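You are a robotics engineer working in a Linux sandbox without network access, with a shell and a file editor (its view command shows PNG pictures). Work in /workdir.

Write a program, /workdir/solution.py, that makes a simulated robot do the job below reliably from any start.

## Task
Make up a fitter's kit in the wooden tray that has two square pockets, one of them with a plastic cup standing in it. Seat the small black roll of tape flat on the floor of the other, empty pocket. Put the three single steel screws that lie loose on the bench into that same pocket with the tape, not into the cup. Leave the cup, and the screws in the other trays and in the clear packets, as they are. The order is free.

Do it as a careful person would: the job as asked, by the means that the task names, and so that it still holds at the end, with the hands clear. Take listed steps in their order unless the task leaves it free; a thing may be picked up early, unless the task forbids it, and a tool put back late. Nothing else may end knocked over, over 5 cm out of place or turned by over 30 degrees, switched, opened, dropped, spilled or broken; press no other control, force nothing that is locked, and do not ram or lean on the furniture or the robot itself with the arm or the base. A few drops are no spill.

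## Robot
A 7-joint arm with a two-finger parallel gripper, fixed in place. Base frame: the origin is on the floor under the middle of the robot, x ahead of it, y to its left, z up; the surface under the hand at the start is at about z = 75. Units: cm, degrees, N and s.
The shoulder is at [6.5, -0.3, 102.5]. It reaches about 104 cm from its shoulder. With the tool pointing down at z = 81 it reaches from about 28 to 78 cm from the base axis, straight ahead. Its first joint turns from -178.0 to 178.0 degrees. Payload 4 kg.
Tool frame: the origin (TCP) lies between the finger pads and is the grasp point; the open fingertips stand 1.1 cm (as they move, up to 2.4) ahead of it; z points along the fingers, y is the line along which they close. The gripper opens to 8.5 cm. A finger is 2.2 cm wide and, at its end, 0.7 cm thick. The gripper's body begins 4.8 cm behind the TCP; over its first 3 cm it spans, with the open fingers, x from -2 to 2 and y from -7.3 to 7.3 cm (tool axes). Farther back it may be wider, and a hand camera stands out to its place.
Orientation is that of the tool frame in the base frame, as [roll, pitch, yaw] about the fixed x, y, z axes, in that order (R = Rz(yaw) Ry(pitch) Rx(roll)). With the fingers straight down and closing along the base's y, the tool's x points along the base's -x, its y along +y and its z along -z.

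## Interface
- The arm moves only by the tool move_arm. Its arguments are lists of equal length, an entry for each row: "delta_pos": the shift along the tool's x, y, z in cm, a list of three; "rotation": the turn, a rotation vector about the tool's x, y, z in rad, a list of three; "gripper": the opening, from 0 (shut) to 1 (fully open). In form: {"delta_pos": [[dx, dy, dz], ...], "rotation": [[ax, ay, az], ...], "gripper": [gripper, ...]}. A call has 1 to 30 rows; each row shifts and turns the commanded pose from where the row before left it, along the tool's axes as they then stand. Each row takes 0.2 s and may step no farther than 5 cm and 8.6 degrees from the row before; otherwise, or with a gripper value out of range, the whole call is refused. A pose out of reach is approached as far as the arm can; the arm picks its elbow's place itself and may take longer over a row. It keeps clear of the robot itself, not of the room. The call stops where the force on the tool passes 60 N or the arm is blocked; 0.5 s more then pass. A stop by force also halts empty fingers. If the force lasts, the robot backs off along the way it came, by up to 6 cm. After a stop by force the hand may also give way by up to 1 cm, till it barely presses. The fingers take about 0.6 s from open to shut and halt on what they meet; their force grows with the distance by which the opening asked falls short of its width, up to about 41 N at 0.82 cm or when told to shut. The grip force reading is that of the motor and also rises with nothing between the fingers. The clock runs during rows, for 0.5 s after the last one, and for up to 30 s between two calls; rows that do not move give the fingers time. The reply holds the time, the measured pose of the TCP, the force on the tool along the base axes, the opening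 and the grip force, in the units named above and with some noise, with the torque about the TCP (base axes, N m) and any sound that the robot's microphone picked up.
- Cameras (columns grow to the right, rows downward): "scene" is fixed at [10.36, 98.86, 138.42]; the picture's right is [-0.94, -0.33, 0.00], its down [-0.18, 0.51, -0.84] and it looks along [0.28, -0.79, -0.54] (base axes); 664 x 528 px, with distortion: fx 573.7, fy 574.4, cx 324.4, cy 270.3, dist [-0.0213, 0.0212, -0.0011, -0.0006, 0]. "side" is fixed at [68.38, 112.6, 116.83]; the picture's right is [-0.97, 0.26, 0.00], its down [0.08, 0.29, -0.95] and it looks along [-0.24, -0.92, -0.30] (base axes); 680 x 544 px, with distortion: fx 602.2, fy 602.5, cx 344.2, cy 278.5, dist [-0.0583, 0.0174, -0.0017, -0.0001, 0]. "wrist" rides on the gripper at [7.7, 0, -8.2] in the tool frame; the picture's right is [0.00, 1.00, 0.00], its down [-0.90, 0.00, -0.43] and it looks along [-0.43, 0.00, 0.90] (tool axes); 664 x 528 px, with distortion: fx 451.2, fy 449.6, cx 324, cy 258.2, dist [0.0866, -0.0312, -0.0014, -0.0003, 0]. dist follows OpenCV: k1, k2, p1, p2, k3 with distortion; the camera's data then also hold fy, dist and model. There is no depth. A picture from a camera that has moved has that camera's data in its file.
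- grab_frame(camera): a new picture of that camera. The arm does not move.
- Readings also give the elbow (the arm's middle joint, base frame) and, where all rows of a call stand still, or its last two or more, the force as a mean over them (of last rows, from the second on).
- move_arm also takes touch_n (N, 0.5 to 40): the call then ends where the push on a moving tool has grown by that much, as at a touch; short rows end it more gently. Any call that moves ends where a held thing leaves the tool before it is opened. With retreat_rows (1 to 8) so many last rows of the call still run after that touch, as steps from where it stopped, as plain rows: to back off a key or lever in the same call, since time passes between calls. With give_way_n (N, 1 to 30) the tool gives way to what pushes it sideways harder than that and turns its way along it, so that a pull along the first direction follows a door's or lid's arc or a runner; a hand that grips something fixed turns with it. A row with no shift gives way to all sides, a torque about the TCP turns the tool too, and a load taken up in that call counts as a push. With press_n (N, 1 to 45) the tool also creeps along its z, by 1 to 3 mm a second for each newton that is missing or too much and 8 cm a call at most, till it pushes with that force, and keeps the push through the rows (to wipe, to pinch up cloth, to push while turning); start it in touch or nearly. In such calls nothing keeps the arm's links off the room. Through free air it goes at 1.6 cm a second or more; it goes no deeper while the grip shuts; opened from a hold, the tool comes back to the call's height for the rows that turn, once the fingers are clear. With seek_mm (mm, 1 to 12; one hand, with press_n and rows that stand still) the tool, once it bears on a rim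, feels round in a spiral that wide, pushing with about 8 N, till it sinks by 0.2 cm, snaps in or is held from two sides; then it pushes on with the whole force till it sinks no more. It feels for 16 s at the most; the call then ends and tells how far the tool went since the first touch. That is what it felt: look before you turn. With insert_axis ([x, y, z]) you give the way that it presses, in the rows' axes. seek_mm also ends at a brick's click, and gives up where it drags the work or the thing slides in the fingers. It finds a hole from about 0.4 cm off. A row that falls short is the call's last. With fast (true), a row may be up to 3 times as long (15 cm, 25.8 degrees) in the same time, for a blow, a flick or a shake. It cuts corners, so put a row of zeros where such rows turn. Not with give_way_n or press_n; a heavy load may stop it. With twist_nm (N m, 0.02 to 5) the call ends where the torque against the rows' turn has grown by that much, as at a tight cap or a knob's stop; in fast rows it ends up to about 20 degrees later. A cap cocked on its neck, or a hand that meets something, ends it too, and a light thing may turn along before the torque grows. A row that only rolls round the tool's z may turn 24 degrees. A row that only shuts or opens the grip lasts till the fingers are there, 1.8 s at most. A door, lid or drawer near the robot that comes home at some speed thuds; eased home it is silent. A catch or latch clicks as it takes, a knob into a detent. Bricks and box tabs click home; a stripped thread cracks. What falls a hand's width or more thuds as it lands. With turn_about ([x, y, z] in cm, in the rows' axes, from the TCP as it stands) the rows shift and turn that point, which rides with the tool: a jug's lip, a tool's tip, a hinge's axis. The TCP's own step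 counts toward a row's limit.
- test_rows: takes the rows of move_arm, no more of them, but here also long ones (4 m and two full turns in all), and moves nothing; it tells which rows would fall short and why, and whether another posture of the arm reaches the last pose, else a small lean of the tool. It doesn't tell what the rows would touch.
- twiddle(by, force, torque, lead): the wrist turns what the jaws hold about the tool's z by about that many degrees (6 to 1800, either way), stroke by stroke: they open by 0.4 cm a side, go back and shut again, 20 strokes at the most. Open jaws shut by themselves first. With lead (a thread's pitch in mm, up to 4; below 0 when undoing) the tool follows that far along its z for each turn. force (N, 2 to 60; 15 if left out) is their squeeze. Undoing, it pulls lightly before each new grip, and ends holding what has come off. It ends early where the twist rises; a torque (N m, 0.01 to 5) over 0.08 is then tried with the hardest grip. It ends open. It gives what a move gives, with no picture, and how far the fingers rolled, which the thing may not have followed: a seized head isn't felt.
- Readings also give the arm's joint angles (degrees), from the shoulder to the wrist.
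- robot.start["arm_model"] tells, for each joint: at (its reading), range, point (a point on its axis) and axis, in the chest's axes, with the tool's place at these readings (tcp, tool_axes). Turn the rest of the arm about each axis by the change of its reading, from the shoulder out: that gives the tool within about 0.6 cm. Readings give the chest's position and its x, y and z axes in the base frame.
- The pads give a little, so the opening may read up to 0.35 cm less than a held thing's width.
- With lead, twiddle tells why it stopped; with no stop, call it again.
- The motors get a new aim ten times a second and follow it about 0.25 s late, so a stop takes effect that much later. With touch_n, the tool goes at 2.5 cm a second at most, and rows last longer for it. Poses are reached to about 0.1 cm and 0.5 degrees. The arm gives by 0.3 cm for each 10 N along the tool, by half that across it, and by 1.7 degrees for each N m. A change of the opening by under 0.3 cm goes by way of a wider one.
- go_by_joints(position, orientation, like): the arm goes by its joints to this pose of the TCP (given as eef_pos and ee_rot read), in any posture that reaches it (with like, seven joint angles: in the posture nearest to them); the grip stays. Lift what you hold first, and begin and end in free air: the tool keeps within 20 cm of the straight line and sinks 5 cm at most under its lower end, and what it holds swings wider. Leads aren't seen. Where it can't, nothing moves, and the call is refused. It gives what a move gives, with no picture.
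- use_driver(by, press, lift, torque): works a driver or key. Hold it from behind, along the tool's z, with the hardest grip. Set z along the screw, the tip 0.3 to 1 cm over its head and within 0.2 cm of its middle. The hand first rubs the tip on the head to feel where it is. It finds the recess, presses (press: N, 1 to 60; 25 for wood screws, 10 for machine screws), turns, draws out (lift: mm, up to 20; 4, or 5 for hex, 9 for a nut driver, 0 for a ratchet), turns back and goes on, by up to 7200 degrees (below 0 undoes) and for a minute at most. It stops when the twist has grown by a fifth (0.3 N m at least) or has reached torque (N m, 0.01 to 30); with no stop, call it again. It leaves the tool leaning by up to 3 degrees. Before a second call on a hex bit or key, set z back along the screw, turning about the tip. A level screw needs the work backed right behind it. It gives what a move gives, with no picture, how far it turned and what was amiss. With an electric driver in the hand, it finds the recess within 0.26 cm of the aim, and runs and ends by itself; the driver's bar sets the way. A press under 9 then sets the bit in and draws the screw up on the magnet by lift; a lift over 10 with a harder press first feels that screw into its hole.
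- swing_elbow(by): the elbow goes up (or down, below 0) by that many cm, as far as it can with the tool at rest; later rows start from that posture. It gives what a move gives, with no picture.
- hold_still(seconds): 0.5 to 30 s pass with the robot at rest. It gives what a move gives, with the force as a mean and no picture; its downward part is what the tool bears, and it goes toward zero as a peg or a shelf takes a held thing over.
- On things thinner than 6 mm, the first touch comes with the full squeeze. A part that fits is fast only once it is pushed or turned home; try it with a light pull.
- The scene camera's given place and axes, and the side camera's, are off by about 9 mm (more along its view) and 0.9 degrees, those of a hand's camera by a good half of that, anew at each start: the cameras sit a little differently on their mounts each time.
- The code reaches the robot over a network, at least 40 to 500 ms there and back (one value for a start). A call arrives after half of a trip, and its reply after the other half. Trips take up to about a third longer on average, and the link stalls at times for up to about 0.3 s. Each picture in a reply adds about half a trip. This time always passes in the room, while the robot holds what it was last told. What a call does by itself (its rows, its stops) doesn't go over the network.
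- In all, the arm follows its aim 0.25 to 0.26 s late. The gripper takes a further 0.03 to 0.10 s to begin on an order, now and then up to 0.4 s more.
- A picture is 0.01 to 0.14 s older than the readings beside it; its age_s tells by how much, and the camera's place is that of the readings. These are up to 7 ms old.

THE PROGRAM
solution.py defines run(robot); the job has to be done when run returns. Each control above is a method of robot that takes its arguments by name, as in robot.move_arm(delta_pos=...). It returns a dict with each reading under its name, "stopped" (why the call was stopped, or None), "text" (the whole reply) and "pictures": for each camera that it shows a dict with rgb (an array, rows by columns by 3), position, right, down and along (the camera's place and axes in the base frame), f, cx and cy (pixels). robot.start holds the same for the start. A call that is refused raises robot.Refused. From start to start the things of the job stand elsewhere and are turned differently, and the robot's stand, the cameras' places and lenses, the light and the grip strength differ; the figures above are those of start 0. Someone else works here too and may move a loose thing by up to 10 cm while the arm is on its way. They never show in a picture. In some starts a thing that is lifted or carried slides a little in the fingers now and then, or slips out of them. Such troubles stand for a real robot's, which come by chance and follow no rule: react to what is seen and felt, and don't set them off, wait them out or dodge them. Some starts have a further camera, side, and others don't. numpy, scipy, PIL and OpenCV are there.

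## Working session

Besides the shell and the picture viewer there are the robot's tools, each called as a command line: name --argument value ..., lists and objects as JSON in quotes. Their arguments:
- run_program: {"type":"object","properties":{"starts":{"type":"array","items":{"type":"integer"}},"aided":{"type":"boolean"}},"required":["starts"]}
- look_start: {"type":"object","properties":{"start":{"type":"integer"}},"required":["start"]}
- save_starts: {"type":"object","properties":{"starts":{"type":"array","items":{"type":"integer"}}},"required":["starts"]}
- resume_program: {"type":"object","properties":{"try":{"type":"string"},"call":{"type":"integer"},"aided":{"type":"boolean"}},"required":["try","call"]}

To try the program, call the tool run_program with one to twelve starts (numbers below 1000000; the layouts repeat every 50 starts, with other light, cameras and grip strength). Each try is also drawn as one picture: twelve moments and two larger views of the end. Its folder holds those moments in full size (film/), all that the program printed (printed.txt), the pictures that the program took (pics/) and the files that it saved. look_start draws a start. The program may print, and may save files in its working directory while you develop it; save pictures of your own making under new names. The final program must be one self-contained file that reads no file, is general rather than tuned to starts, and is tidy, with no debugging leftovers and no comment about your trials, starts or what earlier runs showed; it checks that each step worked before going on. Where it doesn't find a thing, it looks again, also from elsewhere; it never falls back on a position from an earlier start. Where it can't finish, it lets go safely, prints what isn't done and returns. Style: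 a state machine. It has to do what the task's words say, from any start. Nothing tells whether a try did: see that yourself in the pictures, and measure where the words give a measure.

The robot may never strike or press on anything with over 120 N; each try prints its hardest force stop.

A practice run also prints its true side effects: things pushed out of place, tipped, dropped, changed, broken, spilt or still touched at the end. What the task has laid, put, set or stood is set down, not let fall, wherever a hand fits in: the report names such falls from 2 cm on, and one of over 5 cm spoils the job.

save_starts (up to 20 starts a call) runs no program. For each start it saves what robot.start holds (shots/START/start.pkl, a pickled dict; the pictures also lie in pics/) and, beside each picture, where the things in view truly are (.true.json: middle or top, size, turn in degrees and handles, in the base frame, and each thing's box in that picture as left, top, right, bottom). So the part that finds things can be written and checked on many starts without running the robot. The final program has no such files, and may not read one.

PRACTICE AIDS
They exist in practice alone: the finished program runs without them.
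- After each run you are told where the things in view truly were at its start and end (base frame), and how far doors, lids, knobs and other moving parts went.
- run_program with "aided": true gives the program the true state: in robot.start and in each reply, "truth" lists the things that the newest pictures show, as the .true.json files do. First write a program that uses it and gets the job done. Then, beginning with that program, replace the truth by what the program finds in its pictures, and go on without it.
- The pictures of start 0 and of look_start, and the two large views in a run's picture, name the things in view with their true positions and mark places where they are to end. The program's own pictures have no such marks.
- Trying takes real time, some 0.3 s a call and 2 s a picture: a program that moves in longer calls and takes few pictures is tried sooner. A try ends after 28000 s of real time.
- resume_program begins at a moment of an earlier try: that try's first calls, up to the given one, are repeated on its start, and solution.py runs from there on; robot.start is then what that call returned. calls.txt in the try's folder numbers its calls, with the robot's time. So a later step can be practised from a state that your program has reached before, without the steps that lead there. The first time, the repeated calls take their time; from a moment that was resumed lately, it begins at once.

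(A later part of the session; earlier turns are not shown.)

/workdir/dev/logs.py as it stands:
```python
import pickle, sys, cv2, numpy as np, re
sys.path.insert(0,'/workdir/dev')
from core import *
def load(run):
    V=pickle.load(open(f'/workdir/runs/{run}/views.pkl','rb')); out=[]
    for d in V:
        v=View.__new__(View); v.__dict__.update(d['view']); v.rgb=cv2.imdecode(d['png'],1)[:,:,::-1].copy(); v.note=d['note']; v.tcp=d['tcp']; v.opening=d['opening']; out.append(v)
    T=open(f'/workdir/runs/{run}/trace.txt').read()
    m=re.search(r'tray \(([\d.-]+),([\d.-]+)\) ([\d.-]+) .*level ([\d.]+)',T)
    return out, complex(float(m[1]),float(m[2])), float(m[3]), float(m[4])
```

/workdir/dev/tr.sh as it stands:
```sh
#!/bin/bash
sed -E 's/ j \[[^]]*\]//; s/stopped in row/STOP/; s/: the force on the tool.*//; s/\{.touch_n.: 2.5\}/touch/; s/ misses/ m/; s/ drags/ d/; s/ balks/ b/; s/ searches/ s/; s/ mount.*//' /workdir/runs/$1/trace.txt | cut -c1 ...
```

run_program --starts '[210,211,212,213,214,215,216,217,218,219]'

```text
start 210: the program ran to its end; ended at 223 s after 119 calls; force stops 0; side effects: none; picture: runs/021_start210/film.png
truly, at the start (base frame, cm): black insulating tape middle [35.2, 31.6, 75.9], turned -38.0 degrees; screw middle [44.9, 48.3, 75.2], turned 97.0 degrees; screw middle [28.7, 40.1, 75.2], turned -164.0 degrees; screw middle [34.9, 50.9, 75.2], turned -103.0 degrees; spare phone middle [36.4, 18.2, 75.5], turned -82.0 degrees; blanking plate middle [50.4, 22.4, 76.8], turned 180.0 degrees
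truly, at the end (base frame, cm): black insulating tape middle [84.9, 8.1, 76.6], turned -74.0 degrees; divided wooden tray near part top [86.2, 8.2, 75.7], turned 9.0 degrees; screw middle [88.7, 9.1, 75.9], turned 94.0 degrees; screw middle [88.1, 8.6, 75.9], turned 107.0 degrees; screw middle [89.2, 8.8, 75.9], turned -87.0 degrees; divided wooden tray middle [90.5, 8.9, 77.9], turned 9.0 degrees; plastic cup middle [95.2, 9.7, 79.5], turned -92.0 degrees; screw tray middle [84.8, 22.7, 77.9], turned -29.0 degrees; oil bottle cap middle [67.4, 10.5, 76.6], turned 111.0 degrees; clear wrapper middle [70.9, 19.4, 75.6], its own corners [[67.2, 19.5, 75.6], [71.6, 15.7, 76.4], [74.8, 19.1, 75.3], [70.3, 23.1, 76.2]], 100% lying open; blanking plate middle [103.3, 12.4, 76.5], turned 32.0 degrees; pink string middle [67.2, 14.1, 75.4]; small oil bottle middle [65.3, 9.7, 76.5], turned 111.0 degrees; blanking plate middle [105.5, 5.8, 76.1], turned 149.0 degrees; blanking plate middle [105.4, 10.3, 75.5], turned 8.0 degrees; piano switch rocker middle [77.5, 29.2, 76.6], turned to -0.0 degrees (shut 0.0, open 10.0)
truly, parts that move: earbud case lid turns from 0 (shut) to 100 (open) degrees: -0 at the start, -0 to -0 on the way, -0 at the end; piano switch rocker turns from 0 (shut) to 10 (open) degrees: -0 at the start, -0 to -0 on the way, -0 at the end; piano switch rocker turns from 0 (shut) to 10 (open) degrees: 0 at the start, 0 to 0 on the way, 0 at the end; piano switch rocker turns from 0 (shut) to 10 (open) degrees: 0 at the start, 0 to 0 on the way, 0 at the end
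V | i T c a s k | i p c a s k | i p c a s k | i p c a s a s k | .

start 211: the program ran to its end; ended at 753 s after 321 calls; force stops 0; side effects: none; picture: runs/021_start211/film.png
truly, at the start (base frame, cm): black insulating tape middle [29.2, 27.3, 75.9], turned 103.0 degrees; divided wooden tray near part top [81.5, 7.7, 75.7], turned 11.0 degrees; blanking plate middle [51.8, 23.5, 78.2], turned -97.0 degrees; blanking plate middle [50.6, 20.0, 76.5], turned -180.0 degrees; blanking plate middle [57.6, 21.1, 77.4], turned 152.0 degrees; blanking plate middle [50.3, 22.7, 76.6], turned 37.0 degrees; blanking plate middle [45.4, 22.4, 76.8], turned 180.0 degrees; green bottle cap middle [49.1, 16.2, 76.2], turned -90.0 degrees; blanking plate middle [54.2, 23.9, 76.4], turned -97.0 degrees; fennel sachet middle [50.5, 16.1, 75.4], its own corners [[46.4, 19.6, 75.4], [46.4, 12.6, 75.4], [54.5, 12.6, 75.4], [54.5, 19.6, 75.4]], 100% lying open; socket insert middle [57.1, 22.2, 76.0], turned 7.0 degrees; earbud case lid middle [39.9, 8.2, 77.4], turned to -0.0 degrees (shut 0.0, open 100.0); small oil bottle middle [60.3, 9.6, 76.5], turned 111.0 degrees; oil bottle cap middle [62.4, 10.5, 76.6], turned 111.0 degrees; black phone middle [49.9, 5.1, 75.9], turned -71.0 degrees; pink string middle [62.2, 14.1, 75.4]
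truly, at the end (base frame, cm): black insulating tape middle [79.9, 7.8, 76.6], turned 64.0 degrees; divided wooden tray near part top [81.3, 8.1, 75.7], turned 10.0 degrees; screw middle [84.2, 8.6, 75.9], turned -79.0 degrees; screw middle [83.7, 8.6, 76.3], turned 102.0 degrees; spare phone middle [31.4, 18.2, 75.5], turned -82.0 degrees; blanking plate middle [45.4, 22.4, 76.8], turned 180.0 degrees; earbud case lid middle [39.9, 8.2, 77.4], turned to -0.0 degrees (shut 0.0, open 100.0); earbud case middle [39.9, 8.3, 76.0], turned -42.0 degrees
truly, parts that move: earbud case lid turns from 0 (shut) to 100 (open) degrees: -0 at the start, -0 to -0 on the way, -0 at the end; piano switch rocker turns from 0 (shut) to 10 (open) degrees: 0 at the start, 0 to 0 on the way, 0 at the end; piano switch rocker turns from 0 (shut) to 10 (open) degrees: 0 at the start, 0 to 0 on the way, 0 at the end; piano switch rocker turns from 0 (shut) to 10 (open) degrees: -0 at the start, -0 to -0 on the way, 0 at the end; piano switch rocker turns from 0 (shut) to 10 (open) degrees: -0 at the start, -0 to -0 on the way, -0 at the end; piano switch rocker turns from 0 (shut) to 10 (open) degrees: 0 at the start, 0 to 0 on the way, 0 at the end; piano switch rocker turns from 0 (shut) to 10 (open) degrees: -0 at the start, -0 to -0 on the way, -0 at the end; piano switch rocker turns from 0 (shut) to 10 (open) degrees: -0 at the start, -0 to -0 on the way, -0 at the end
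Not done: only 2 of 3 screws are in the pocket.
V | i T c a s k | i p c a s k | i p c a s k | SEARCH | i d i d i p c a s k SEARCH | i d p i d p i SEARCH | i p i SEARCH | i p i SEARCH .

start 212: the program ran to its end; ended at 248 s after 131 calls; force stops 0; side effects: none; picture: runs/021_start212/film.png
truly, at the start (base frame, cm): black insulating tape middle [42.7, 33.9, 75.9], turned -133.0 degrees; screw middle [29.9, 57.4, 75.2], turned -44.0 degrees; screw middle [43.3, 64.2, 75.2], turned 3.0 degrees; screw middle [30.9, 48.9, 75.2], turned -122.0 degrees; blanking plate middle [51.8, 28.5, 78.2], turned -97.0 degrees; blanking plate middle [45.4, 27.4, 76.8], turned 180.0 degrees; blanking plate middle [50.6, 25.0, 76.5], turned -180.0 degrees; blanking plate middle [50.3, 27.7, 76.6], turned 37.0 degrees; green bottle cap middle [49.1, 21.2, 76.2], turned -90.0 degrees; blanking plate middle [57.6, 26.1, 77.4], turned 152.0 degrees; blanking plate middle [54.2, 28.9, 76.4], turned -97.0 degrees; fennel sachet middle [50.5, 21.1, 75.4], its own corners [[46.4, 24.6, 75.4], [46.4, 17.6, 75.4], [54.5, 17.6, 75.4], [54.5, 24.6, 75.4]], 100% lying open; socket insert middle [57.1, 27.2, 76.0], turned 7.0 degrees; earbud case lid middle [39.9, 13.2, 77.4], turned to -0.0 degrees (shut 0.0, open 100.0); small oil bottle middle [60.3, 14.6, 76.5], turned 111.0 degrees; earbud case middle [39.9, 13.3, 76.0], turned -42.0 degrees
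truly, at the end (base frame, cm): black insulating tape middle [80.1, 12.6, 76.6], turned -133.0 degrees; divided wooden tray near part top [81.4, 12.8, 75.7], turned 11.0 degrees; screw middle [83.2, 13.2, 75.9], turned -91.0 degrees; screw middle [83.8, 13.4, 75.9], turned -78.0 degrees; screw middle [84.3, 13.5, 75.9], turned 100.0 degrees; divided wooden tray middle [85.7, 13.6, 77.9], turned 11.0 degrees; plastic cup middle [90.4, 14.5, 79.5], turned -91.0 degrees; screw tray middle [79.8, 27.7, 77.9], turned -29.0 degrees; oil bottle cap middle [62.4, 15.5, 76.6], turned 111.0 degrees; clear wrapper middle [66.0, 24.4, 75.6], its own corners [[62.2, 24.5, 75.6], [66.6, 20.7, 76.4], [69.8, 24.1, 75.3], [65.3, 28.0, 76.2]], 100% lying open; blanking plate middle [98.3, 17.4, 76.5], turned 32.0 degrees; small oil bottle middle [60.3, 14.6, 76.5], turned 111.0 degrees; pink string middle [62.2, 19.1, 75.4]; blanking plate middle [100.5, 10.8, 76.1], turned 149.0 degrees; blanking plate middle [100.4, 15.3, 75.5], turned 8.0 degrees; piano switch rocker middle [72.5, 34.2, 76.6], turned to -0.0 degrees (shut 0.0, open 10.0)
truly, parts that move: earbud case lid turns from 0 (shut) to 100 (open) degrees: -0 at the start, -0 to -0 on the way, -0 at the end; piano switch rocker turns from 0 (shut) to 10 (open) degrees: 0 at the start, 0 to 0 on the way, 0 at the end; piano switch rocker turns from 0 (shut) to 10 (open) degrees: 0 at the start, 0 to 0 on the way, 0 at the end; piano switch rocker turns from 0 (shut) to 10 (open) degrees: -0 at the start, -0 to -0 on the way, -0 at the end; piano switch rocker turns from 0 (shut) to 10 (open) degrees: 0 at the start, 0 to 0 on the way, 0 at the end
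V | i T i i T c a s k | i p c a s k | i d i p c a s k | i p c a s k | .

start 213: the program ran to its end; ended at 222 s after 122 calls; force stops 0; side effects: none; picture: runs/021_start213/film.png
truly, at the start (base frame, cm): black insulating tape middle [34.3, 49.2, 75.9], turned 71.0 degrees; screw middle [26.3, 36.5, 75.2], turned -171.0 degrees; screw middle [30.4, 37.2, 75.2], turned 131.0 degrees; screw middle [27.7, 46.9, 75.2], turned 30.0 degrees; earbud case lid middle [39.9, 8.2, 77.4], turned to -0.0 degrees (shut 0.0, open 100.0); black phone middle [49.9, 5.1, 75.9], turned -71.0 degrees; earbud case middle [39.9, 8.3, 76.0], turned -42.0 degrees; green bottle cap middle [49.1, 16.2, 76.2], turned -90.0 degrees; small oil bottle middle [60.3, 9.6, 76.5], turned 111.0 degrees; fennel sachet middle [50.5, 16.1, 75.4], its own corners [[46.4, 19.6, 75.4], [46.4, 12.6, 75.4], [54.5, 12.6, 75.4], [54.5, 19.6, 75.4]], 100% lying open; jute sacking middle [52.4, -14.4, 76.0], its own corners [[32.2, 8.5, 75.3], [41.9, -44.6, 75.2], [74.9, -38.6, 75.4], [64.6, 12.3, 75.4]], 70% lying open; oil bottle cap middle [62.4, 10.5, 76.6], turned 111.0 degrees; blanking plate middle [50.6, 20.0, 76.5], turned -180.0 degrees; blanking plate middle [51.8, 23.5, 78.2], turned -97.0 degrees; blanking plate middle [45.4, 22.4, 76.8], turned 180.0 degrees; blanking plate middle [57.6, 21.1, 77.4], turned 152.0 degrees
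truly, at the end (base frame, cm): black insulating tape middle [80.1, 7.3, 76.6], turned 72.0 degrees; divided wooden tray near part top [81.4, 7.7, 75.7], turned 11.0 degrees; screw middle [83.6, 8.1, 75.9], turned 97.0 degrees; screw middle [83.0, 7.9, 75.9], turned 104.0 degrees; screw middle [84.1, 8.3, 75.9], turned -79.0 degrees; divided wooden tray middle [85.6, 8.5, 77.9], turned 11.0 degrees; plastic cup middle [90.3, 9.5, 79.5], turned -90.0 degrees; screw tray middle [79.8, 22.7, 77.9], turned -29.0 degrees; oil bottle cap middle [62.4, 10.5, 76.6], turned 111.0 degrees; clear wrapper middle [66.0, 19.4, 75.6], its own corners [[62.2, 19.5, 75.6], [66.6, 15.7, 76.4], [69.8, 19.1, 75.3], [65.3, 23.0, 76.2]], 100% lying open; small oil bottle middle [60.3, 9.6, 76.5], turned 111.0 degrees; pink string middle [62.2, 14.1, 75.4]; blanking plate middle [98.3, 12.4, 76.5], turned 32.0 degrees; blanking plate middle [100.5, 5.8, 76.1], turned 149.0 degrees; blanking plate middle [100.4, 10.3, 75.5], turned 8.0 degrees; piano switch rocker middle [72.5, 29.2, 76.6], turned to -0.0 degrees (shut 0.0, open 10.0)
truly, parts that move: earbud case lid turns from 0 (shut) to 100 (open) degrees: -0 at the start, -0 to -0 on the way, -0 at the end; piano switch rocker turns from 0 (shut) to 10 (open) degrees: 0 at the start, 0 to 0 on the way, 0 at the end; piano switch rocker turns from 0 (shut) to 10 (open) degrees: 0 at the start, 0 to 0 on the way, 0 at the end; piano switch rocker turns from 0 (shut) to 10 (open) degrees: -0 at the start, -0 to -0 on the way, -0 at the end; piano switch rocker turns from 0 (shut) to 10 (open) degrees: -0 at the start, -0 to -0 on the way, -0 at the end
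V | i T i i T c a s k | i p c a s k | i p c a s k | i p c a s k | .

start 214: the program ran to its end; ended at 234 s after 126 calls; force stops 0; side effects: none; picture: runs/021_start214/film.png
truly, at the start (base frame, cm): black insulating tape middle [50.1, 39.9, 76.0], turned 6.0 degrees; screw middle [42.9, 54.1, 75.2], turned 30.0 degrees; screw middle [50.0, 48.5, 75.2], turned 117.0 degrees; screw middle [30.1, 47.2, 75.2], turned -34.0 degrees; spare phone middle [36.4, 18.2, 75.5], turned -82.0 degrees; blanking plate middle [50.4, 22.4, 76.8], turned 180.0 degrees
truly, at the end (base frame, cm): black insulating tape middle [84.9, 6.9, 76.6], turned -24.0 degrees; divided wooden tray near part top [86.3, 7.2, 75.7], turned 12.0 degrees; screw middle [89.4, 7.9, 75.9], turned -79.0 degrees; screw middle [88.3, 7.7, 75.9], turned 96.0 degrees; screw middle [88.8, 7.7, 75.9], turned -83.0 degrees; divided wooden tray middle [90.5, 8.2, 77.9], turned 12.0 degrees; plastic cup middle [95.1, 9.2, 79.5], turned -89.0 degrees; screw tray middle [84.8, 22.7, 77.9], turned -29.0 degrees; oil bottle cap middle [67.4, 10.5, 76.6], turned 111.0 degrees; clear wrapper middle [71.0, 19.4, 75.6], its own corners [[67.2, 19.5, 75.6], [71.6, 15.7, 76.4], [74.8, 19.1, 75.3], [70.3, 23.0, 76.2]], 100% lying open; small oil bottle middle [65.3, 9.6, 76.5], turned 111.0 degrees; blanking plate middle [103.3, 12.4, 76.5], turned 32.0 degrees; pink string middle [67.2, 14.1, 75.4]; blanking plate middle [105.5, 5.8, 76.1], turned 149.0 degrees; blanking plate middle [105.4, 10.3, 75.5], turned 8.0 degrees; blanking plate middle [107.4, 8.2, 76.5], turned -32.0 degrees
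truly, parts that move: earbud case lid turns from 0 (shut) to 100 (open) degrees: -0 at the start, -0 to -0 on the way, -0 at the end; piano switch rocker turns from 0 (shut) to 10 (open) degrees: -0 at the start, -0 to -0 on the way, 0 at the end; piano switch rocker turns from 0 (shut) to 10 (open) degrees: 0 at the start, 0 to 0 on the way, 0 at the end; piano switch rocker turns from 0 (shut) to 10 (open) degrees: -0 at the start, -0 to -0 on the way, -0 at the end; piano switch rocker turns from 0 (shut) to 10 (open) degrees: 0 at the start, 0 to 0 on the way, 0 at the end
V | i T DROP i T c a s k | i p c a s k | i p c a s k | i p c a s k | .

start 215: the program ran to its end; ended at 205 s after 110 calls; force stops 0; side effects: none; picture: runs/021_start215/film.png
truly, at the start (base frame, cm): black insulating tape middle [31.1, 55.2, 75.9], turned 95.0 degrees; screw middle [25.9, 60.6, 75.2], turned 139.0 degrees; screw middle [34.6, 32.5, 75.2], turned 76.0 degrees; screw middle [37.2, 49.0, 75.2], turned 76.0 degrees; spare phone middle [31.4, 23.2, 75.5], turned -82.0 degrees; blanking plate middle [45.4, 27.4, 76.8], turned 180.0 degrees; earbud case lid middle [39.9, 13.2, 77.4], turned to -0.0 degrees (shut 0.0, open 100.0); earbud case middle [39.9, 13.3, 76.0], turned -42.0 degrees; blanking plate middle [51.8, 28.5, 78.2], turned -97.0 degrees; blanking plate middle [50.3, 27.7, 76.6], turned 37.0 degrees; green bottle cap middle [49.1, 21.2, 76.2], turned -90.0 degrees
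truly, at the end (base frame, cm): black insulating tape middle [80.2, 12.4, 76.6], turned 47.0 degrees; divided wooden tray near part top [81.5, 12.7, 75.7], turned 11.0 degrees; screw middle [83.3, 13.0, 75.9], turned 118.0 degrees; screw middle [84.1, 13.1, 75.9], turned 101.0 degrees; screw middle [84.8, 13.3, 75.9], turned 94.0 degrees; divided wooden tray middle [85.7, 13.6, 77.9], turned 11.0 degrees; plastic cup middle [90.4, 14.5, 79.5], turned -90.0 degrees; screw tray middle [79.8, 27.7, 77.9], turned -29.0 degrees; oil bottle cap middle [62.4, 15.5, 76.6], turned 111.0 degrees; clear wrapper middle [66.0, 24.4, 75.6], its own corners [[62.2, 24.5, 75.6], [66.6, 20.7, 76.4], [69.8, 24.1, 75.3], [65.3, 28.0, 76.2]], 100% lying open; blanking plate middle [98.3, 17.4, 76.5], turned 32.0 degrees; small oil bottle middle [60.3, 14.6, 76.5], turned 111.0 degrees; pink string middle [62.2, 19.1, 75.4]; blanking plate middle [100.5, 10.8, 76.1], turned 149.0 degrees; blanking plate middle [100.4, 15.3, 75.5], turned 8.0 degrees; blanking plate middle [102.4, 13.2, 76.5], turned -32.0 degrees
truly, parts that move: earbud case lid turns from 0 (shut) to 100 (open) degrees: -0 at the start, -0 to -0 on the way, -0 at the end; piano switch rocker turns from 0 (shut) to 10 (open) degrees: 0 at the start, 0 to 0 on the way, 0 at the end; piano switch rocker turns from 0 (shut) to 10 (open) degrees: 0 at the start, 0 to 0 on the way, 0 at the end; piano switch rocker turns from 0 (shut) to 10 (open) degrees: -0 at the start, -0 to -0 on the way, 0 at the end
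V | i T c a s k | i p c a s k | i p c a s k | i p c a s k | .

start 216: the program ran to its end; ended at 269 s after 130 calls; force stops 0; side effects: none; picture: runs/021_start216/film.png
truly, at the start (base frame, cm): black insulating tape middle [25.2, 27.3, 75.9], turned -27.0 degrees; divided wooden tray near part top [81.5, 7.7, 75.7], turned 11.0 degrees; screw middle [45.1, 37.0, 75.2], turned -162.0 degrees; screw middle [39.4, 38.7, 75.2], turned 21.0 degrees; screw middle [36.8, 45.7, 75.2], turned -153.0 degrees; blanking plate middle [51.8, 23.5, 78.2], turned -97.0 degrees; blanking plate middle [45.4, 22.4, 76.8], turned 180.0 degrees; blanking plate middle [50.3, 22.7, 76.6], turned 37.0 degrees; blanking plate middle [50.6, 20.0, 76.5], turned -180.0 degrees; blanking plate middle [54.2, 23.9, 76.4], turned -97.0 degrees; blanking plate middle [57.6, 21.1, 77.4], turned 152.0 degrees; green bottle cap middle [49.1, 16.2, 76.2], turned -90.0 degrees; socket insert middle [57.1, 22.2, 76.0], turned 7.0 degrees; fennel sachet middle [50.5, 16.1, 75.4], its own corners [[46.4, 19.6, 75.4], [46.4, 12.6, 75.4], [54.5, 12.6, 75.4], [54.5, 19.6, 75.4]], 100% lying open; earbud case lid middle [39.9, 8.2, 77.4], turned to -0.0 degrees (shut 0.0, open 100.0); small oil bottle middle [60.3, 9.6, 76.5], turned 111.0 degrees
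truly, at the end (base frame, cm): black insulating tape middle [80.0, 7.3, 76.6], turned -70.0 degrees; divided wooden tray near part top [81.5, 7.6, 75.7], turned 11.0 degrees; screw middle [83.7, 8.0, 76.3], turned 103.0 degrees; screw middle [83.6, 8.2, 75.9], turned -72.0 degrees; screw middle [84.2, 8.0, 75.9], turned 103.0 degrees; divided wooden tray middle [85.8, 8.5, 77.9], turned 11.0 degrees; plastic cup middle [90.4, 9.4, 79.5], turned -90.0 degrees; screw tray middle [79.8, 22.7, 77.9], turned -29.0 degrees; oil bottle cap middle [62.4, 10.5, 76.6], turned 111.0 degrees; clear wrapper middle [66.0, 19.4, 75.6], its own corners [[62.2, 19.5, 75.6], [66.6, 15.7, 76.4], [69.8, 19.1, 75.3], [65.3, 23.0, 76.2]], 100% lying open; blanking plate middle [98.3, 12.4, 76.5], turned 32.0 degrees; small oil bottle middle [60.3, 9.6, 76.5], turned 111.0 degrees; pink string middle [62.2, 14.1, 75.4]; blanking plate middle [100.5, 5.8, 76.1], turned 149.0 degrees; blanking plate middle [100.4, 10.3, 75.5], turned 8.0 degrees; piano switch rocker middle [72.5, 29.2, 76.6], turned to -0.0 degrees (shut 0.0, open 10.0)
truly, parts that move: earbud case lid turns from 0 (shut) to 100 (open) degrees: -0 at the start, -0 to -0 on the way, -0 at the end; piano switch rocker turns from 0 (shut) to 10 (open) degrees: 0 at the start, 0 to 0 on the way, 0 at the end; piano switch rocker turns from 0 (shut) to 10 (open) degrees: 0 at the start, 0 to 0 on the way, 0 at the end; piano switch rocker turns from 0 (shut) to 10 (open) degrees: 0 at the start, 0 to 0 on the way, -0 at the end
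V | i T c a s k | i p c a s k | i p c a s k | i p i d i p c a s k | .

start 217: the program ran to its end; ended at 234 s after 119 calls; force stops 0; side effects: none; picture: runs/021_start217/film.png
truly, at the start (base frame, cm): black insulating tape middle [24.4, 50.2, 75.9], turned 132.0 degrees; divided wooden tray near part top [81.5, 12.7, 75.7], turned 11.0 degrees; screw middle [27.2, 33.7, 75.2], turned 148.0 degrees; screw middle [40.0, 69.0, 75.2], turned 146.0 degrees; screw middle [39.1, 32.9, 75.2], turned 113.0 degrees; spare phone middle [31.4, 23.2, 75.5], turned -82.0 degrees; blanking plate middle [45.4, 27.4, 76.8], turned 180.0 degrees; blanking plate middle [51.8, 28.5, 78.2], turned -97.0 degrees; blanking plate middle [50.3, 27.7, 76.6], turned 37.0 degrees; earbud case lid middle [39.9, 13.2, 77.4], turned to -0.0 degrees (shut 0.0, open 100.0); blanking plate middle [50.6, 25.0, 76.5], turned -180.0 degrees
truly, at the end (base frame, cm): black insulating tape middle [80.2, 12.0, 76.6], turned 76.0 degrees; divided wooden tray near part top [81.4, 12.3, 75.7], turned 12.0 degrees; screw middle [83.5, 12.6, 75.9], turned 113.0 degrees; screw middle [84.1, 12.7, 75.9], turned 99.0 degrees; screw middle [84.6, 12.8, 75.9], turned 93.0 degrees; divided wooden tray middle [85.7, 13.3, 77.9], turned 12.0 degrees; plastic cup middle [90.3, 14.3, 79.5], turned -89.0 degrees; screw tray middle [79.8, 27.7, 77.9], turned -29.0 degrees; oil bottle cap middle [62.4, 15.5, 76.6], turned 111.0 degrees; clear wrapper middle [66.0, 24.4, 75.6], its own corners [[62.2, 24.5, 75.6], [66.6, 20.7, 76.4], [69.8, 24.1, 75.3], [65.3, 28.0, 76.2]], 100% lying open; blanking plate middle [98.3, 17.4, 76.5], turned 32.0 degrees; small oil bottle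 middle [60.3, 14.6, 76.5], turned 111.0 degrees; pink string middle [62.2, 19.1, 75.4]; blanking plate middle [100.5, 10.8, 76.1], turned 149.0 degrees; blanking plate middle [100.4, 15.3, 75.5], turned 8.0 degrees; piano switch rocker middle [72.5, 34.2, 76.6], turned to -0.0 degrees (shut 0.0, open 10.0)
truly, parts that move: earbud case lid turns from 0 (shut) to 100 (open) degrees: -0 at the start, -0 to -0 on the way, -0 at the end; piano switch rocker turns from 0 (shut) to 10 (open) degrees: 0 at the start, 0 to 0 on the way, -0 at the end; piano switch rocker turns from 0 (shut) to 10 (open) degrees: 0 at the start, 0 to 0 on the way, 0 at the end; piano switch rocker turns from 0 (shut) to 10 (open) degrees: 0 at the start, 0 to 0 on the way, 0 at the end; piano switch rocker turns from 0 (shut) to 10 (open) degrees: 0 at the start, 0 to 0 on the way, 0 at the end
V | i T c a s k | i p c a s k | i d i p c a s k | i p c a s k | .

start 218: the program ran to its end; ended at 233 s after 122 calls; force stops 0; side effects: none; picture: runs/021_start218/film.png
truly, at the start (base frame, cm): black insulating tape middle [30.4, 58.7, 75.9], turned 146.0 degrees; divided wooden tray near part top [86.5, 12.7, 75.7], turned 11.0 degrees; screw middle [37.4, 65.8, 75.2], turned -100.0 degrees; screw middle [36.2, 52.8, 75.2], turned -111.0 degrees; screw middle [32.1, 35.0, 75.2], turned -116.0 degrees
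truly, at the end (base frame, cm): black insulating tape middle [84.8, 12.8, 76.6], turned 82.0 degrees; divided wooden tray near part top [86.2, 12.9, 75.7], turned 10.0 degrees; screw middle [88.8, 13.5, 75.9], turned -85.0 degrees; screw middle [89.3, 13.5, 75.9], turned -77.0 degrees; screw middle [88.3, 13.4, 75.9], turned -93.0 degrees; divided wooden tray middle [90.5, 13.6, 77.9], turned 10.0 degrees; plastic cup middle [95.2, 14.4, 79.5], turned -92.0 degrees; screw tray middle [84.8, 27.7, 77.9], turned -29.0 degrees; oil bottle cap middle [67.4, 15.5, 76.6], turned 111.0 degrees; clear wrapper middle [71.0, 24.4, 75.6], its own corners [[67.2, 24.5, 75.6], [71.6, 20.7, 76.4], [74.8, 24.1, 75.3], [70.3, 28.0, 76.2]], 100% lying open; blanking plate middle [103.3, 17.4, 76.5], turned 32.0 degrees; small oil bottle middle [65.3, 14.6, 76.5], turned 111.0 degrees; pink string middle [67.2, 19.1, 75.4]; blanking plate middle [105.5, 10.8, 76.1], turned 149.0 degrees; blanking plate middle [105.4, 15.3, 75.5], turned 8.0 degrees; piano switch rocker middle [77.5, 34.2, 76.6], turned to -0.0 degrees (shut 0.0, open 10.0)
truly, parts that move: earbud case lid turns from 0 (shut) to 100 (open) degrees: -0 at the start, -0 to -0 on the way, -0 at the end; piano switch rocker turns from 0 (shut) to 10 (open) degrees: -0 at the start, -0 to -0 on the way, -0 at the end; piano switch rocker turns from 0 (shut) to 10 (open) degrees: 0 at the start, 0 to 0 on the way, 0 at the end; piano switch rocker turns from 0 (shut) to 10 (open) degrees: 0 at the start, 0 to 0 on the way, 0 at the end; piano switch rocker turns from 0 (shut) to 10 (open) degrees: 0 at the start, 0 to 0 on the way, 0 at the end
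V | i T c a s k | i p c a s k | i p c a s k | i d i p c a s k | .

start 219: the program ran to its end; ended at 210 s after 110 calls; force stops 0; side effects: none; picture: runs/021_start219/film.png
truly, at the start (base frame, cm): black insulating tape middle [31.9, 54.9, 75.9], turned 180.0 degrees; screw middle [36.4, 31.4, 75.2], turned -49.0 degrees; screw middle [45.8, 56.6, 75.2], turned 164.0 degrees; screw middle [43.8, 44.8, 75.2], turned 52.0 degrees; jute sacking middle [52.4, -9.4, 76.0], its own corners [[32.2, 13.5, 75.3], [41.9, -39.6, 75.2], [74.9, -33.6, 75.4], [64.6, 17.3, 75.4]], 70% lying open; black phone middle [49.9, 10.1, 75.9], turned -71.0 degrees; earbud case lid middle [39.9, 13.2, 77.4], turned to -0.0 degrees (shut 0.0, open 100.0); earbud case middle [39.9, 13.3, 76.0], turned -42.0 degrees; small oil bottle middle [60.3, 14.6, 76.5], turned 111.0 degrees; oil bottle cap middle [62.4, 15.5, 76.6], turned 111.0 degrees; green bottle cap middle [49.1, 21.2, 76.2], turned -90.0 degrees; fennel sachet middle [50.5, 21.1, 75.4], its own corners [[46.4, 24.6, 75.4], [46.4, 17.6, 75.4], [54.5, 17.6, 75.4], [54.5, 24.6, 75.4]], 100% lying open; pink string middle [62.2, 19.1, 75.4]; blanking plate middle [50.6, 25.0, 76.5], turned -180.0 degrees; blanking plate middle [57.6, 26.1, 77.4], turned 152.0 degrees; blanking plate middle [51.8, 28.5, 78.2], turned -97.0 degrees
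truly, at the end (base frame, cm): black insulating tape middle [79.9, 12.8, 76.6], turned 124.0 degrees; divided wooden tray near part top [81.4, 13.1, 75.7], turned 10.0 degrees; screw middle [84.0, 13.8, 75.9], turned -77.0 degrees; screw middle [83.2, 13.4, 75.9], turned 110.0 degrees; screw middle [84.8, 13.7, 75.9], turned 91.0 degrees; divided wooden tray middle [85.7, 13.8, 77.9], turned 10.0 degrees; plastic cup middle [90.3, 14.6, 79.5], turned -91.0 degrees; screw tray middle [79.8, 27.7, 77.9], turned -29.0 degrees; oil bottle cap middle [62.4, 15.5, 76.6], turned 111.0 degrees; clear wrapper middle [66.0, 24.4, 75.6], its own corners [[62.2, 24.5, 75.6], [66.6, 20.7, 76.4], [69.8, 24.1, 75.3], [65.3, 28.0, 76.2]], 100% lying open; blanking plate middle [98.3, 17.4, 76.5], turned 32.0 degrees; small oil bottle middle [60.3, 14.6, 76.5], turned 111.0 degrees; pink string middle [62.2, 19.1, 75.4]; blanking plate middle [100.5, 10.8, 76.1], turned 149.0 degrees; blanking plate middle [100.4, 15.3, 75.5], turned 8.0 degrees; piano switch rocker middle [72.5, 34.2, 76.6], turned to -0.0 degrees (shut 0.0, open 10.0)
truly, parts that move: earbud case lid turns from 0 (shut) to 100 (open) degrees: -0 at the start, -0 to -0 on the way, -0 at the end; piano switch rocker turns from 0 (shut) to 10 (open) degrees: 0 at the start, 0 to 0 on the way, 0 at the end; piano switch rocker turns from 0 (shut) to 10 (open) degrees: 0 at the start, 0 to 0 on the way, 0 at the end; piano switch rocker turns from 0 (shut) to 10 (open) degrees: -0 at the start, -0 to -0 on the way, -0 at the end
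V | i T c a s k | i p c a s k | i p c a s k | i p c a s k | .
```

```bash
cd /workdir; dev/tr.sh 021_start211 | awk '/^CHECK_POCKET/{n++} n>=3' | head -150; python3 dev/pk.py 021_start211 021_start210 021_start216
```

```text
CHECK_POCKET m 0 d 0 b 0 s 0 in 1
   t196 tip [83.51  8.57 85.56] err 0.09 F [0.4, 0.5, 0.6] open 2.37/0N  
   t198 tip [79.97  7.65 88.13] err 0.09 F [0.3, 0.5, -0.1] open 8.48/0N  
  sightings  cpu 0.3
  tray (81.42,8.04) 10.5 s0.76 c0.75 level 75.28 offset -0.50
CHOOSE m 0 d 0 b 0 s 0 in 2
  target (26.13,33.28) 63 s0.48 
SEARCH m 0 d 0 b 0 s 0 in 2
   t202 tip [79.63  7.73 97.27] err 0.41 F [0.3, -0.4, -1.3] open 8.48/0N  
   t207 tip [ 37.21  58.79 107.15] err 0.10 F [0.1, -0.5, -0.6] open 8.48/0N  
   t211 tip [ 25.98  37.54 111.55] err 0.37 F [-0.8, -1.0, 0.0] open 8.48/0N  
   t216 tip [ 44.93  28.21 111.07] err 0.41 F [0.0, 0.0, 0.3] open 8.48/0N  
   t221 tip [ 71.75  11.74 109.72] err 0.47 F [-0.5, -0.6, -1.0] open 8.48/0N  
  sightings (46.12,67.40) 0.33 cpu 18.7
CHOOSE m 0 d 0 b 0 s 1 in 2
  target (46.12,67.40) 32 s0.33 
INSPECT m 0 d 0 b 0 s 1 in 2
   t248 tip [45.23 65.59 86.68] err 0.43 F [0.0, 0.1, 0.3] open 8.48/0N  
  target (45.97,67.40) 35 s0.34 
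DRAG_SCREW m 0 d 0 b 0 s 1 in 2
   t253 tip [47.14 69.97 82.32] err 0.36 F [0.3, 0.2, -0.4] open 0.00/24N  
   t256 tip [47.56 69.69 76.11] err 0.38 F [0.4, -0.2, 0.2] open 0.00/24N touch 
   t258 tip [47.36 69.77 75.37] err 0.54 F [-0.8, 0.1, 0.4] open 0.00/24N touch STOP 7
   t262 tip [42.99 62.32 75.33] err 0.53 F [1.8, 2.3, 5.5] open 0.00/24N {'press_n': 2} 
   t264 tip [43.11 62.56 76.83] err 0.56 F [0.5, -0.7, 0.5] open 0.00/24N  
INSPECT m 0 d 1 b 0 s 1 in 2
   t266 tip [43.17 62.41 85.73] err 0.22 F [-1.3, -0.3, -0.5] open 0.00/23N  
   t267 tip [40.96 58.81 86.97] err 0.16 F [1.0, 1.2, 0.2] open 8.54/2N  
  target (41.88,61.23) 155 s0.40 
DRAG_SCREW m 0 d 1 b 0 s 1 in 2
   t271 tip [43.07 63.67 81.83] err 0.29 F [-0.5, 0.3, 0.1] open 0.00/32N  
   t274 tip [43.59 63.85 76.21] err 0.28 F [-0.3, -1.0, -0.3] open 0.00/32N touch 
   t276 tip [43.44 63.94 75.09] err 0.54 F [-0.4, 0.2, -0.3] open 0.00/32N touch STOP 8
   t279 tip [41.65 60.8  75.09] err 0.08 F [1.4, 1.9, 3.5] open 0.00/32N {'press_n': 2} 
   t280 tip [41.88 61.07 76.8 ] err 0.37 F [-0.5, -0.7, -0.3] open 0.00/32N  
INSPECT m 0 d 2 b 0 s 1 in 2
   t282 tip [41.88 61.18 85.74] err 0.19 F [-0.2, -0.3, -0.6] open 0.00/32N  
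   t284 tip [39.8  57.48 87.  ] err 0.25 F [-0.2, -0.3, -0.4] open 8.48/0N  
  target (40.93,59.63) 157 s0.40 
PINCH_SCREW m 0 d 2 b 0 s 1 in 2
   t288 tip [40.88 59.57 81.89] err 0.14 F [0.7, 0.1, 0.6] open 2.86/0N  
   t292 tip [40.9  59.8  76.09] err 0.17 F [0.2, 0.9, -0.2] open 2.86/0N touch 
   t294 tip [40.89 59.48 74.98] err 0.52 F [-0.4, 0.2, 1.3] open 2.91/0N touch STOP 8
   t296 tip [41.08 59.49 74.96] err 0.18 F [1.1, -0.4, 1.5] open 1.79/6N  
   t298 tip [40.69 59.67 81.54] err 0.31 F [0.6, -0.8, -0.6] open 1.79/6N  
CARRY m 0 d 2 b 0 s 1 in 2
   t299 tip [40.6  59.57 82.79] err 0.16 F [-0.1, 0.1, -0.2] open 1.79/6N  
   t301 tip [38.04 55.18 83.  ] err 0.15 F [0.1, 0.5, 0.6] open 1.79/6N  
   t306 tip [69.78  6.12 82.84] err 0.31 F [0.2, 0.0, -0.1] open 1.79/6N  
AIM m 0 d 2 b 0 s 1 in 2
   t307 tip [70.57  5.88 85.71] err 0.21 F [0.7, 0.5, -0.1] open 1.79/6N  
  tray (81.34,8.03) 10.5 s0.74 c0.00 level 75.28 offset -0.50
SET_DOWN m 0 d 2 b 0 s 1 in 2
   t312 tip [83.35  8.32 79.89] err 0.21 F [-0.2, 1.0, -0.4] open 1.79/6N  
   t315 tip [83.8   8.74 76.39] err 0.31 F [1.0, 0.1, 0.8] open 1.79/6N touch 
   t316 tip [83.78  8.71 76.49] err 0.05 F [0.1, 0.0, 0.4] open 2.37/0N  
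   t318 tip [83.67  8.39 82.69] err 0.25 F [0.3, -0.5, -0.6] open 2.37/0N  
CHECK_POCKET m 0 d 2 b 0 s 1 in 2
   t319 tip [83.82  8.44 85.67] err 0.18 F [0.5, -0.6, 0.3] open 2.37/0N  
   t321 tip [79.67  7.76 88.07] err 0.19 F [0.2, -0.4, 1.0] open 8.50/0N  
  sightings  cpu 0.3
  tray (81.34,8.20) 9.8 s0.76 c0.71 level 75.28 offset -0.50
SEARCH m 0 d 2 b 0 s 1 in 2
   t325 tip [79.94  7.8  97.35] err 0.26 F [-1.2, 0.1, -0.1] open 8.50/0N  
   t329 tip [ 37.3   58.73 107.18] err 0.09 F [-1.0, 0.1, 0.4] open 8.50/0N  
   t334 tip [ 25.86  37.53 110.96] err 0.25 F [-0.2, 0.4, -0.6] open 8.50/0N  
   t339 tip [ 45.04  28.58 111.37] err 0.25 F [-0.7, 0.1, 0.3] open 8.50/0N  
   t344 tip [ 71.64  11.49 109.5 ] err 0.21 F [-0.9, 0.1, 0.1] open 8.50/0N  
   t349 tip [77.72 12.69 94.8 ] err 0.54 F [-0.5, 0.2, -0.7] open 8.50/0N  
   t354 tip [70.69 15.89 95.34] err 0.30 F [0.9, 0.9, 0.4] open 8.50/0N  
   t360 tip [55.77 30.96 98.33] err 0.31 F [-0.4, -0.5, -0.5] open 8.50/0N  
   t364 tip [ 44.97  46.11 100.13] err 0.28 F [0.4, 0.1, 0.4] open 8.50/0N  
   t369 tip [ 29.24  73.04 100.34] err 0.47 F [-0.1, 0.2, 0.5] open 8.50/0N  
   t374 tip [  8.06  55.53 106.92] err 0.32 F [-0.4, 0.0, -0.2] open 8.50/0N  
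   t379 tip [28.44 28.47 98.33] err 0.27 F [-0.3, -0.3, 0.3] open 8.50/0N  
   t385 tip [ 48.44   3.63 111.38] err 0.24 F [0.2, -0.2, 0.1] open 8.50/0N  
   t391 tip [ 62.76  41.35 107.2 ] err 0.44 F [-0.3, -0.8, -0.3] open 8.50/0N  
   t399 tip [ 60.89 -25.52 109.16] err 0.15 F [0.0, -0.9, -0.3] open 8.50/0N  
  sightings (79.97,59.73) 0.23 (90.69,16.29) 0.15* cpu 34.6
CHOOSE m 0 d 2 b 0 s 2 in 2
  target (79.97,59.73) 12 s0.23 
INSPECT m 0 d 0 b 0 s 2 in 2
   t438 tip [78.9  58.34 87.34] err 0.56 F [0.1, -0.8, 0.1] open 8.50/0N  
  target (80.58,59.94) 15 s0.12 
DRAG_SCREW m 0 d 0 b 0 s 2 in 2
PINCH_SCREW m 0 d 1 b 0 s 2 in 2
   t444 tip [80.62 59.96 81.48] err 0.30 F [0.5, -0.9, -0.1] open 2.88/0N  
   t447 tip [80.68 60.02 77.6 ] err 1.52 F [-0.3, -0.3, 1.5] open 2.88/0N touch STOP 10
   t448 tip [80.67 60.03 77.6 ] err 0.01 F [0.5, -0.3, 1.7] open 2.86/0N  
   t450 tip [80.67 60.   81.84] err 0.11 F [0.2, -0.4, 0.1] open 2.86/0N  
INSPECT m 1 d 1 b 0 s 2 in 2
   t451 tip [80.23 59.68 85.58] err 0.05 F [0.0, 0.0, -1.0] open 2.86/0N  
   t454 tip [79.01 58.62 87.  ] err 0.10 F [0.4, -0.1, -0.2] open 8.51/0N  
  target (80.42,59.79) 14 s0.14 
DRAG_SCREW m 1 d 1 b 0 s 2 in 2
PINCH_SCREW m 1 d 2 b 0 s 2 in 2
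   t459 tip [80.47 59.75 81.86] err 0.10 F [-0.3, 0.0, -0.5] open 2.91/0N  
   t463 tip [80.35 59.92 77.73] err 1.66 F [-0.3, 0.1, 1.1] open 2.91/0N touch STOP 11
   t464 tip [80.42 59.83 77.73] err 0.11 F [-1.5, -0.2, 0.5] open 2.91/0N  
   t466 tip [80.31 59.58 81.54] err 0.33 F [-0.8, -0.8, -1.4] open 2.91/0N  
INSPECT m 2 d 2 b 0 s 2 in 2
   t467 tip [80.21 59.83 85.77] err 0.32 F [-0.1, 0.0, 0.5] open 2.91/0N  
   t470 tip [79.01 58.48 87.2 ] err 0.19 F [-0.9, 0.1, 0.4] open 8.52/0N  
  target (80.42,59.79) 14 s0.14 
SEARCH m 2 d 2 b 0 s 2 in 2
   t474 tip [76.58 56.86 97.06] err 0.34 F [-0.1, 0.3, -1.5] open 8.52/0N  
   t478 tip [ 37.23  58.73 107.21] err 0.05 F [0.0, -0.3, 0.7] open 8.52/0N  
   t484 tip [ 25.6   37.68 111.35] err 0.41 F [-0.1, 0.2, 1.0] open 8.52/0N  
   t489 tip [ 45.53  28.13 110.93] err 0.56 F [0.1, 0.2, 0.7] open 8.52/0N  
   t494 tip [ 71.63  11.56 109.47] err 0.16 F [0.7, 0.9, -0.4] open 8.52/0N  
   t498 tip [77.29 12.65 94.98] err 0.25 F [0.8, -0.2, 0.7] open 8.52/0N  
   t504 tip [70.95 15.85 95.66] err 0.42 F [0.7, 0.9, 0.2] open 8.52/0N  
   t509 tip [55.5  31.15 98.11] err 0.23 F [-0.1, 0.9, 0.2] open 8.52/0N  
   t513 tip [ 44.74  46.   100.3 ] err 0.39 F [-0.3, -0.3, 0.1] open 8.52/0N  
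   t518 tip [ 29.83  73.23 100.46] err 0.41 F [-0.3, -0.8, 0.2] open 8.52/0N  
   t523 tip [  7.85  55.18 107.55] err 0.44 F [0.1, -0.8, -0.2] open 8.52/0N  
   t529 tip [28.31 28.63 98.11] err 0.12 F [-0.9, 0.3, 0.3] open 8.52/0N  
   t534 tip [ 48.55   3.68 111.04] err 0.30 F [0.2, -0.4, 0.6] open 8.52/0N  
   t539 tip [ 63.07  41.54 107.08] err 0.25 F [-0.1, -0.6, 0.0] open 8.52/0N  
   t546 tip [ 61.16 -25.94 109.18] err 0.43 F [0.5, 0.0, 1.2] open 8.52/0N  
  sightings (3.09,44.77) 0.35* (-8.40,51.49) 0.30* (48.16,12.56) 0.28* (100.88,8.19) 0.28* cpu 46.1
CHOOSE m 2 d 2 b 0 s 3 in 2
  target (3.09,44.77) 169 s0.35 *
INSPECT m 0 d 0 b 0 s 3 in 2
   t588 tip [ 3.49 43.11 87.23] err 0.46 F [0.8, -0.6, 0.2] open 8.52/0N  
  target (3.09,44.77) 169 s0.35 *
PINCH_SCREW m 0 d 0 b 0 s 3 in 2
   t593 tip [ 3.14 44.78 81.71] err 0.10 F [0.2, -0.4, 0.7] open 2.89/0N  
   t596 tip [ 3.21 44.84 76.23] err 0.20 F [-0.2, 0.3, 0.2] open 2.89/0N touch 
   t599 tip [ 3.01 44.72 74.34] err 0.17 F [-0.3, 1.2, 0.1] open 2.89/0N touch 
   t601 tip [ 3.02 44.73 74.28] err 0.01 F [0.5, -0.3, -0.8] open 1.61/0N  
   t602 tip [ 3.01 44.72 74.43] err 0.09 F [-0.3, -0.6, 0.0] open 2.87/0N  
   t604 tip [ 3.14 44.88 81.66] err 0.17 F [0.5, 0.3, -0.2] open 2.87/0N  
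INSPECT m 1 d 0 b 0 s 3 in 2
   t606 tip [ 3.2  44.82 85.66] err 0.11 F [0.4, 0.1, -0.4] open 2.87/0N  
   t607 tip [ 3.19 42.71 87.18] err 0.11 F [0.7, 0.4, -0.3] open 8.51/0N  
  target (3.09,44.77) 169 s0.35 *
SEARCH m 1 d 0 b 0 s 3 in 2
   t612 tip [ 3.   42.89 97.18] err 0.26 F [0.0, 0.2, -0.4] open 8.51/0N  
   t616 tip [ 37.18  58.82 107.26] err 0.09 F [1.0, -0.2, 0.1] open 8.51/0N  
   t621 tip [ 25.98  37.55 111.07] err 0.16 F [0.6, 0.7, 0.0] open 8.51/0N  
   t626 tip [ 44.82  28.3  111.12] err 0.44 F [-0.1, -0.1, 0.0] open 8.51/0N  
   t631 tip [ 71.85  11.81 109.44] err 0.35 F [0.9, -0.3, 0.2] open 8.51/0N  
   t636 tip [77.31 12.49 95.44] err 0.25 F [0.3, 0.8, 0.6] open 8.51/0N  
   t642 tip [70.93 16.24 95.39] err 0.17 F [0.0, -0.6, -0.7] open 8.51/0N  
   t647 tip [55.56 30.98 98.29] err 0.14 F [-0.7, -0.2, 0.4] open 8.51/0N  
   t651 tip [ 45.1   46.1  100.34] err 0.34 F [-0.6, 0.3, 0.7] open 8.51/0N  
   t656 tip [ 29.37  72.89 100.26] err 0.31 F [0.6, -0.5, 0.1] open 8.51/0N  
   t662 tip [  7.86  55.59 107.3 ] err 0.20 F [0.1, 0.0, 1.1] open 8.51/0N  
   t668 tip [28.23 28.41 98.18] err 0.14 F [0.3, 0.3, 0.5] open 8.51/0N  
```

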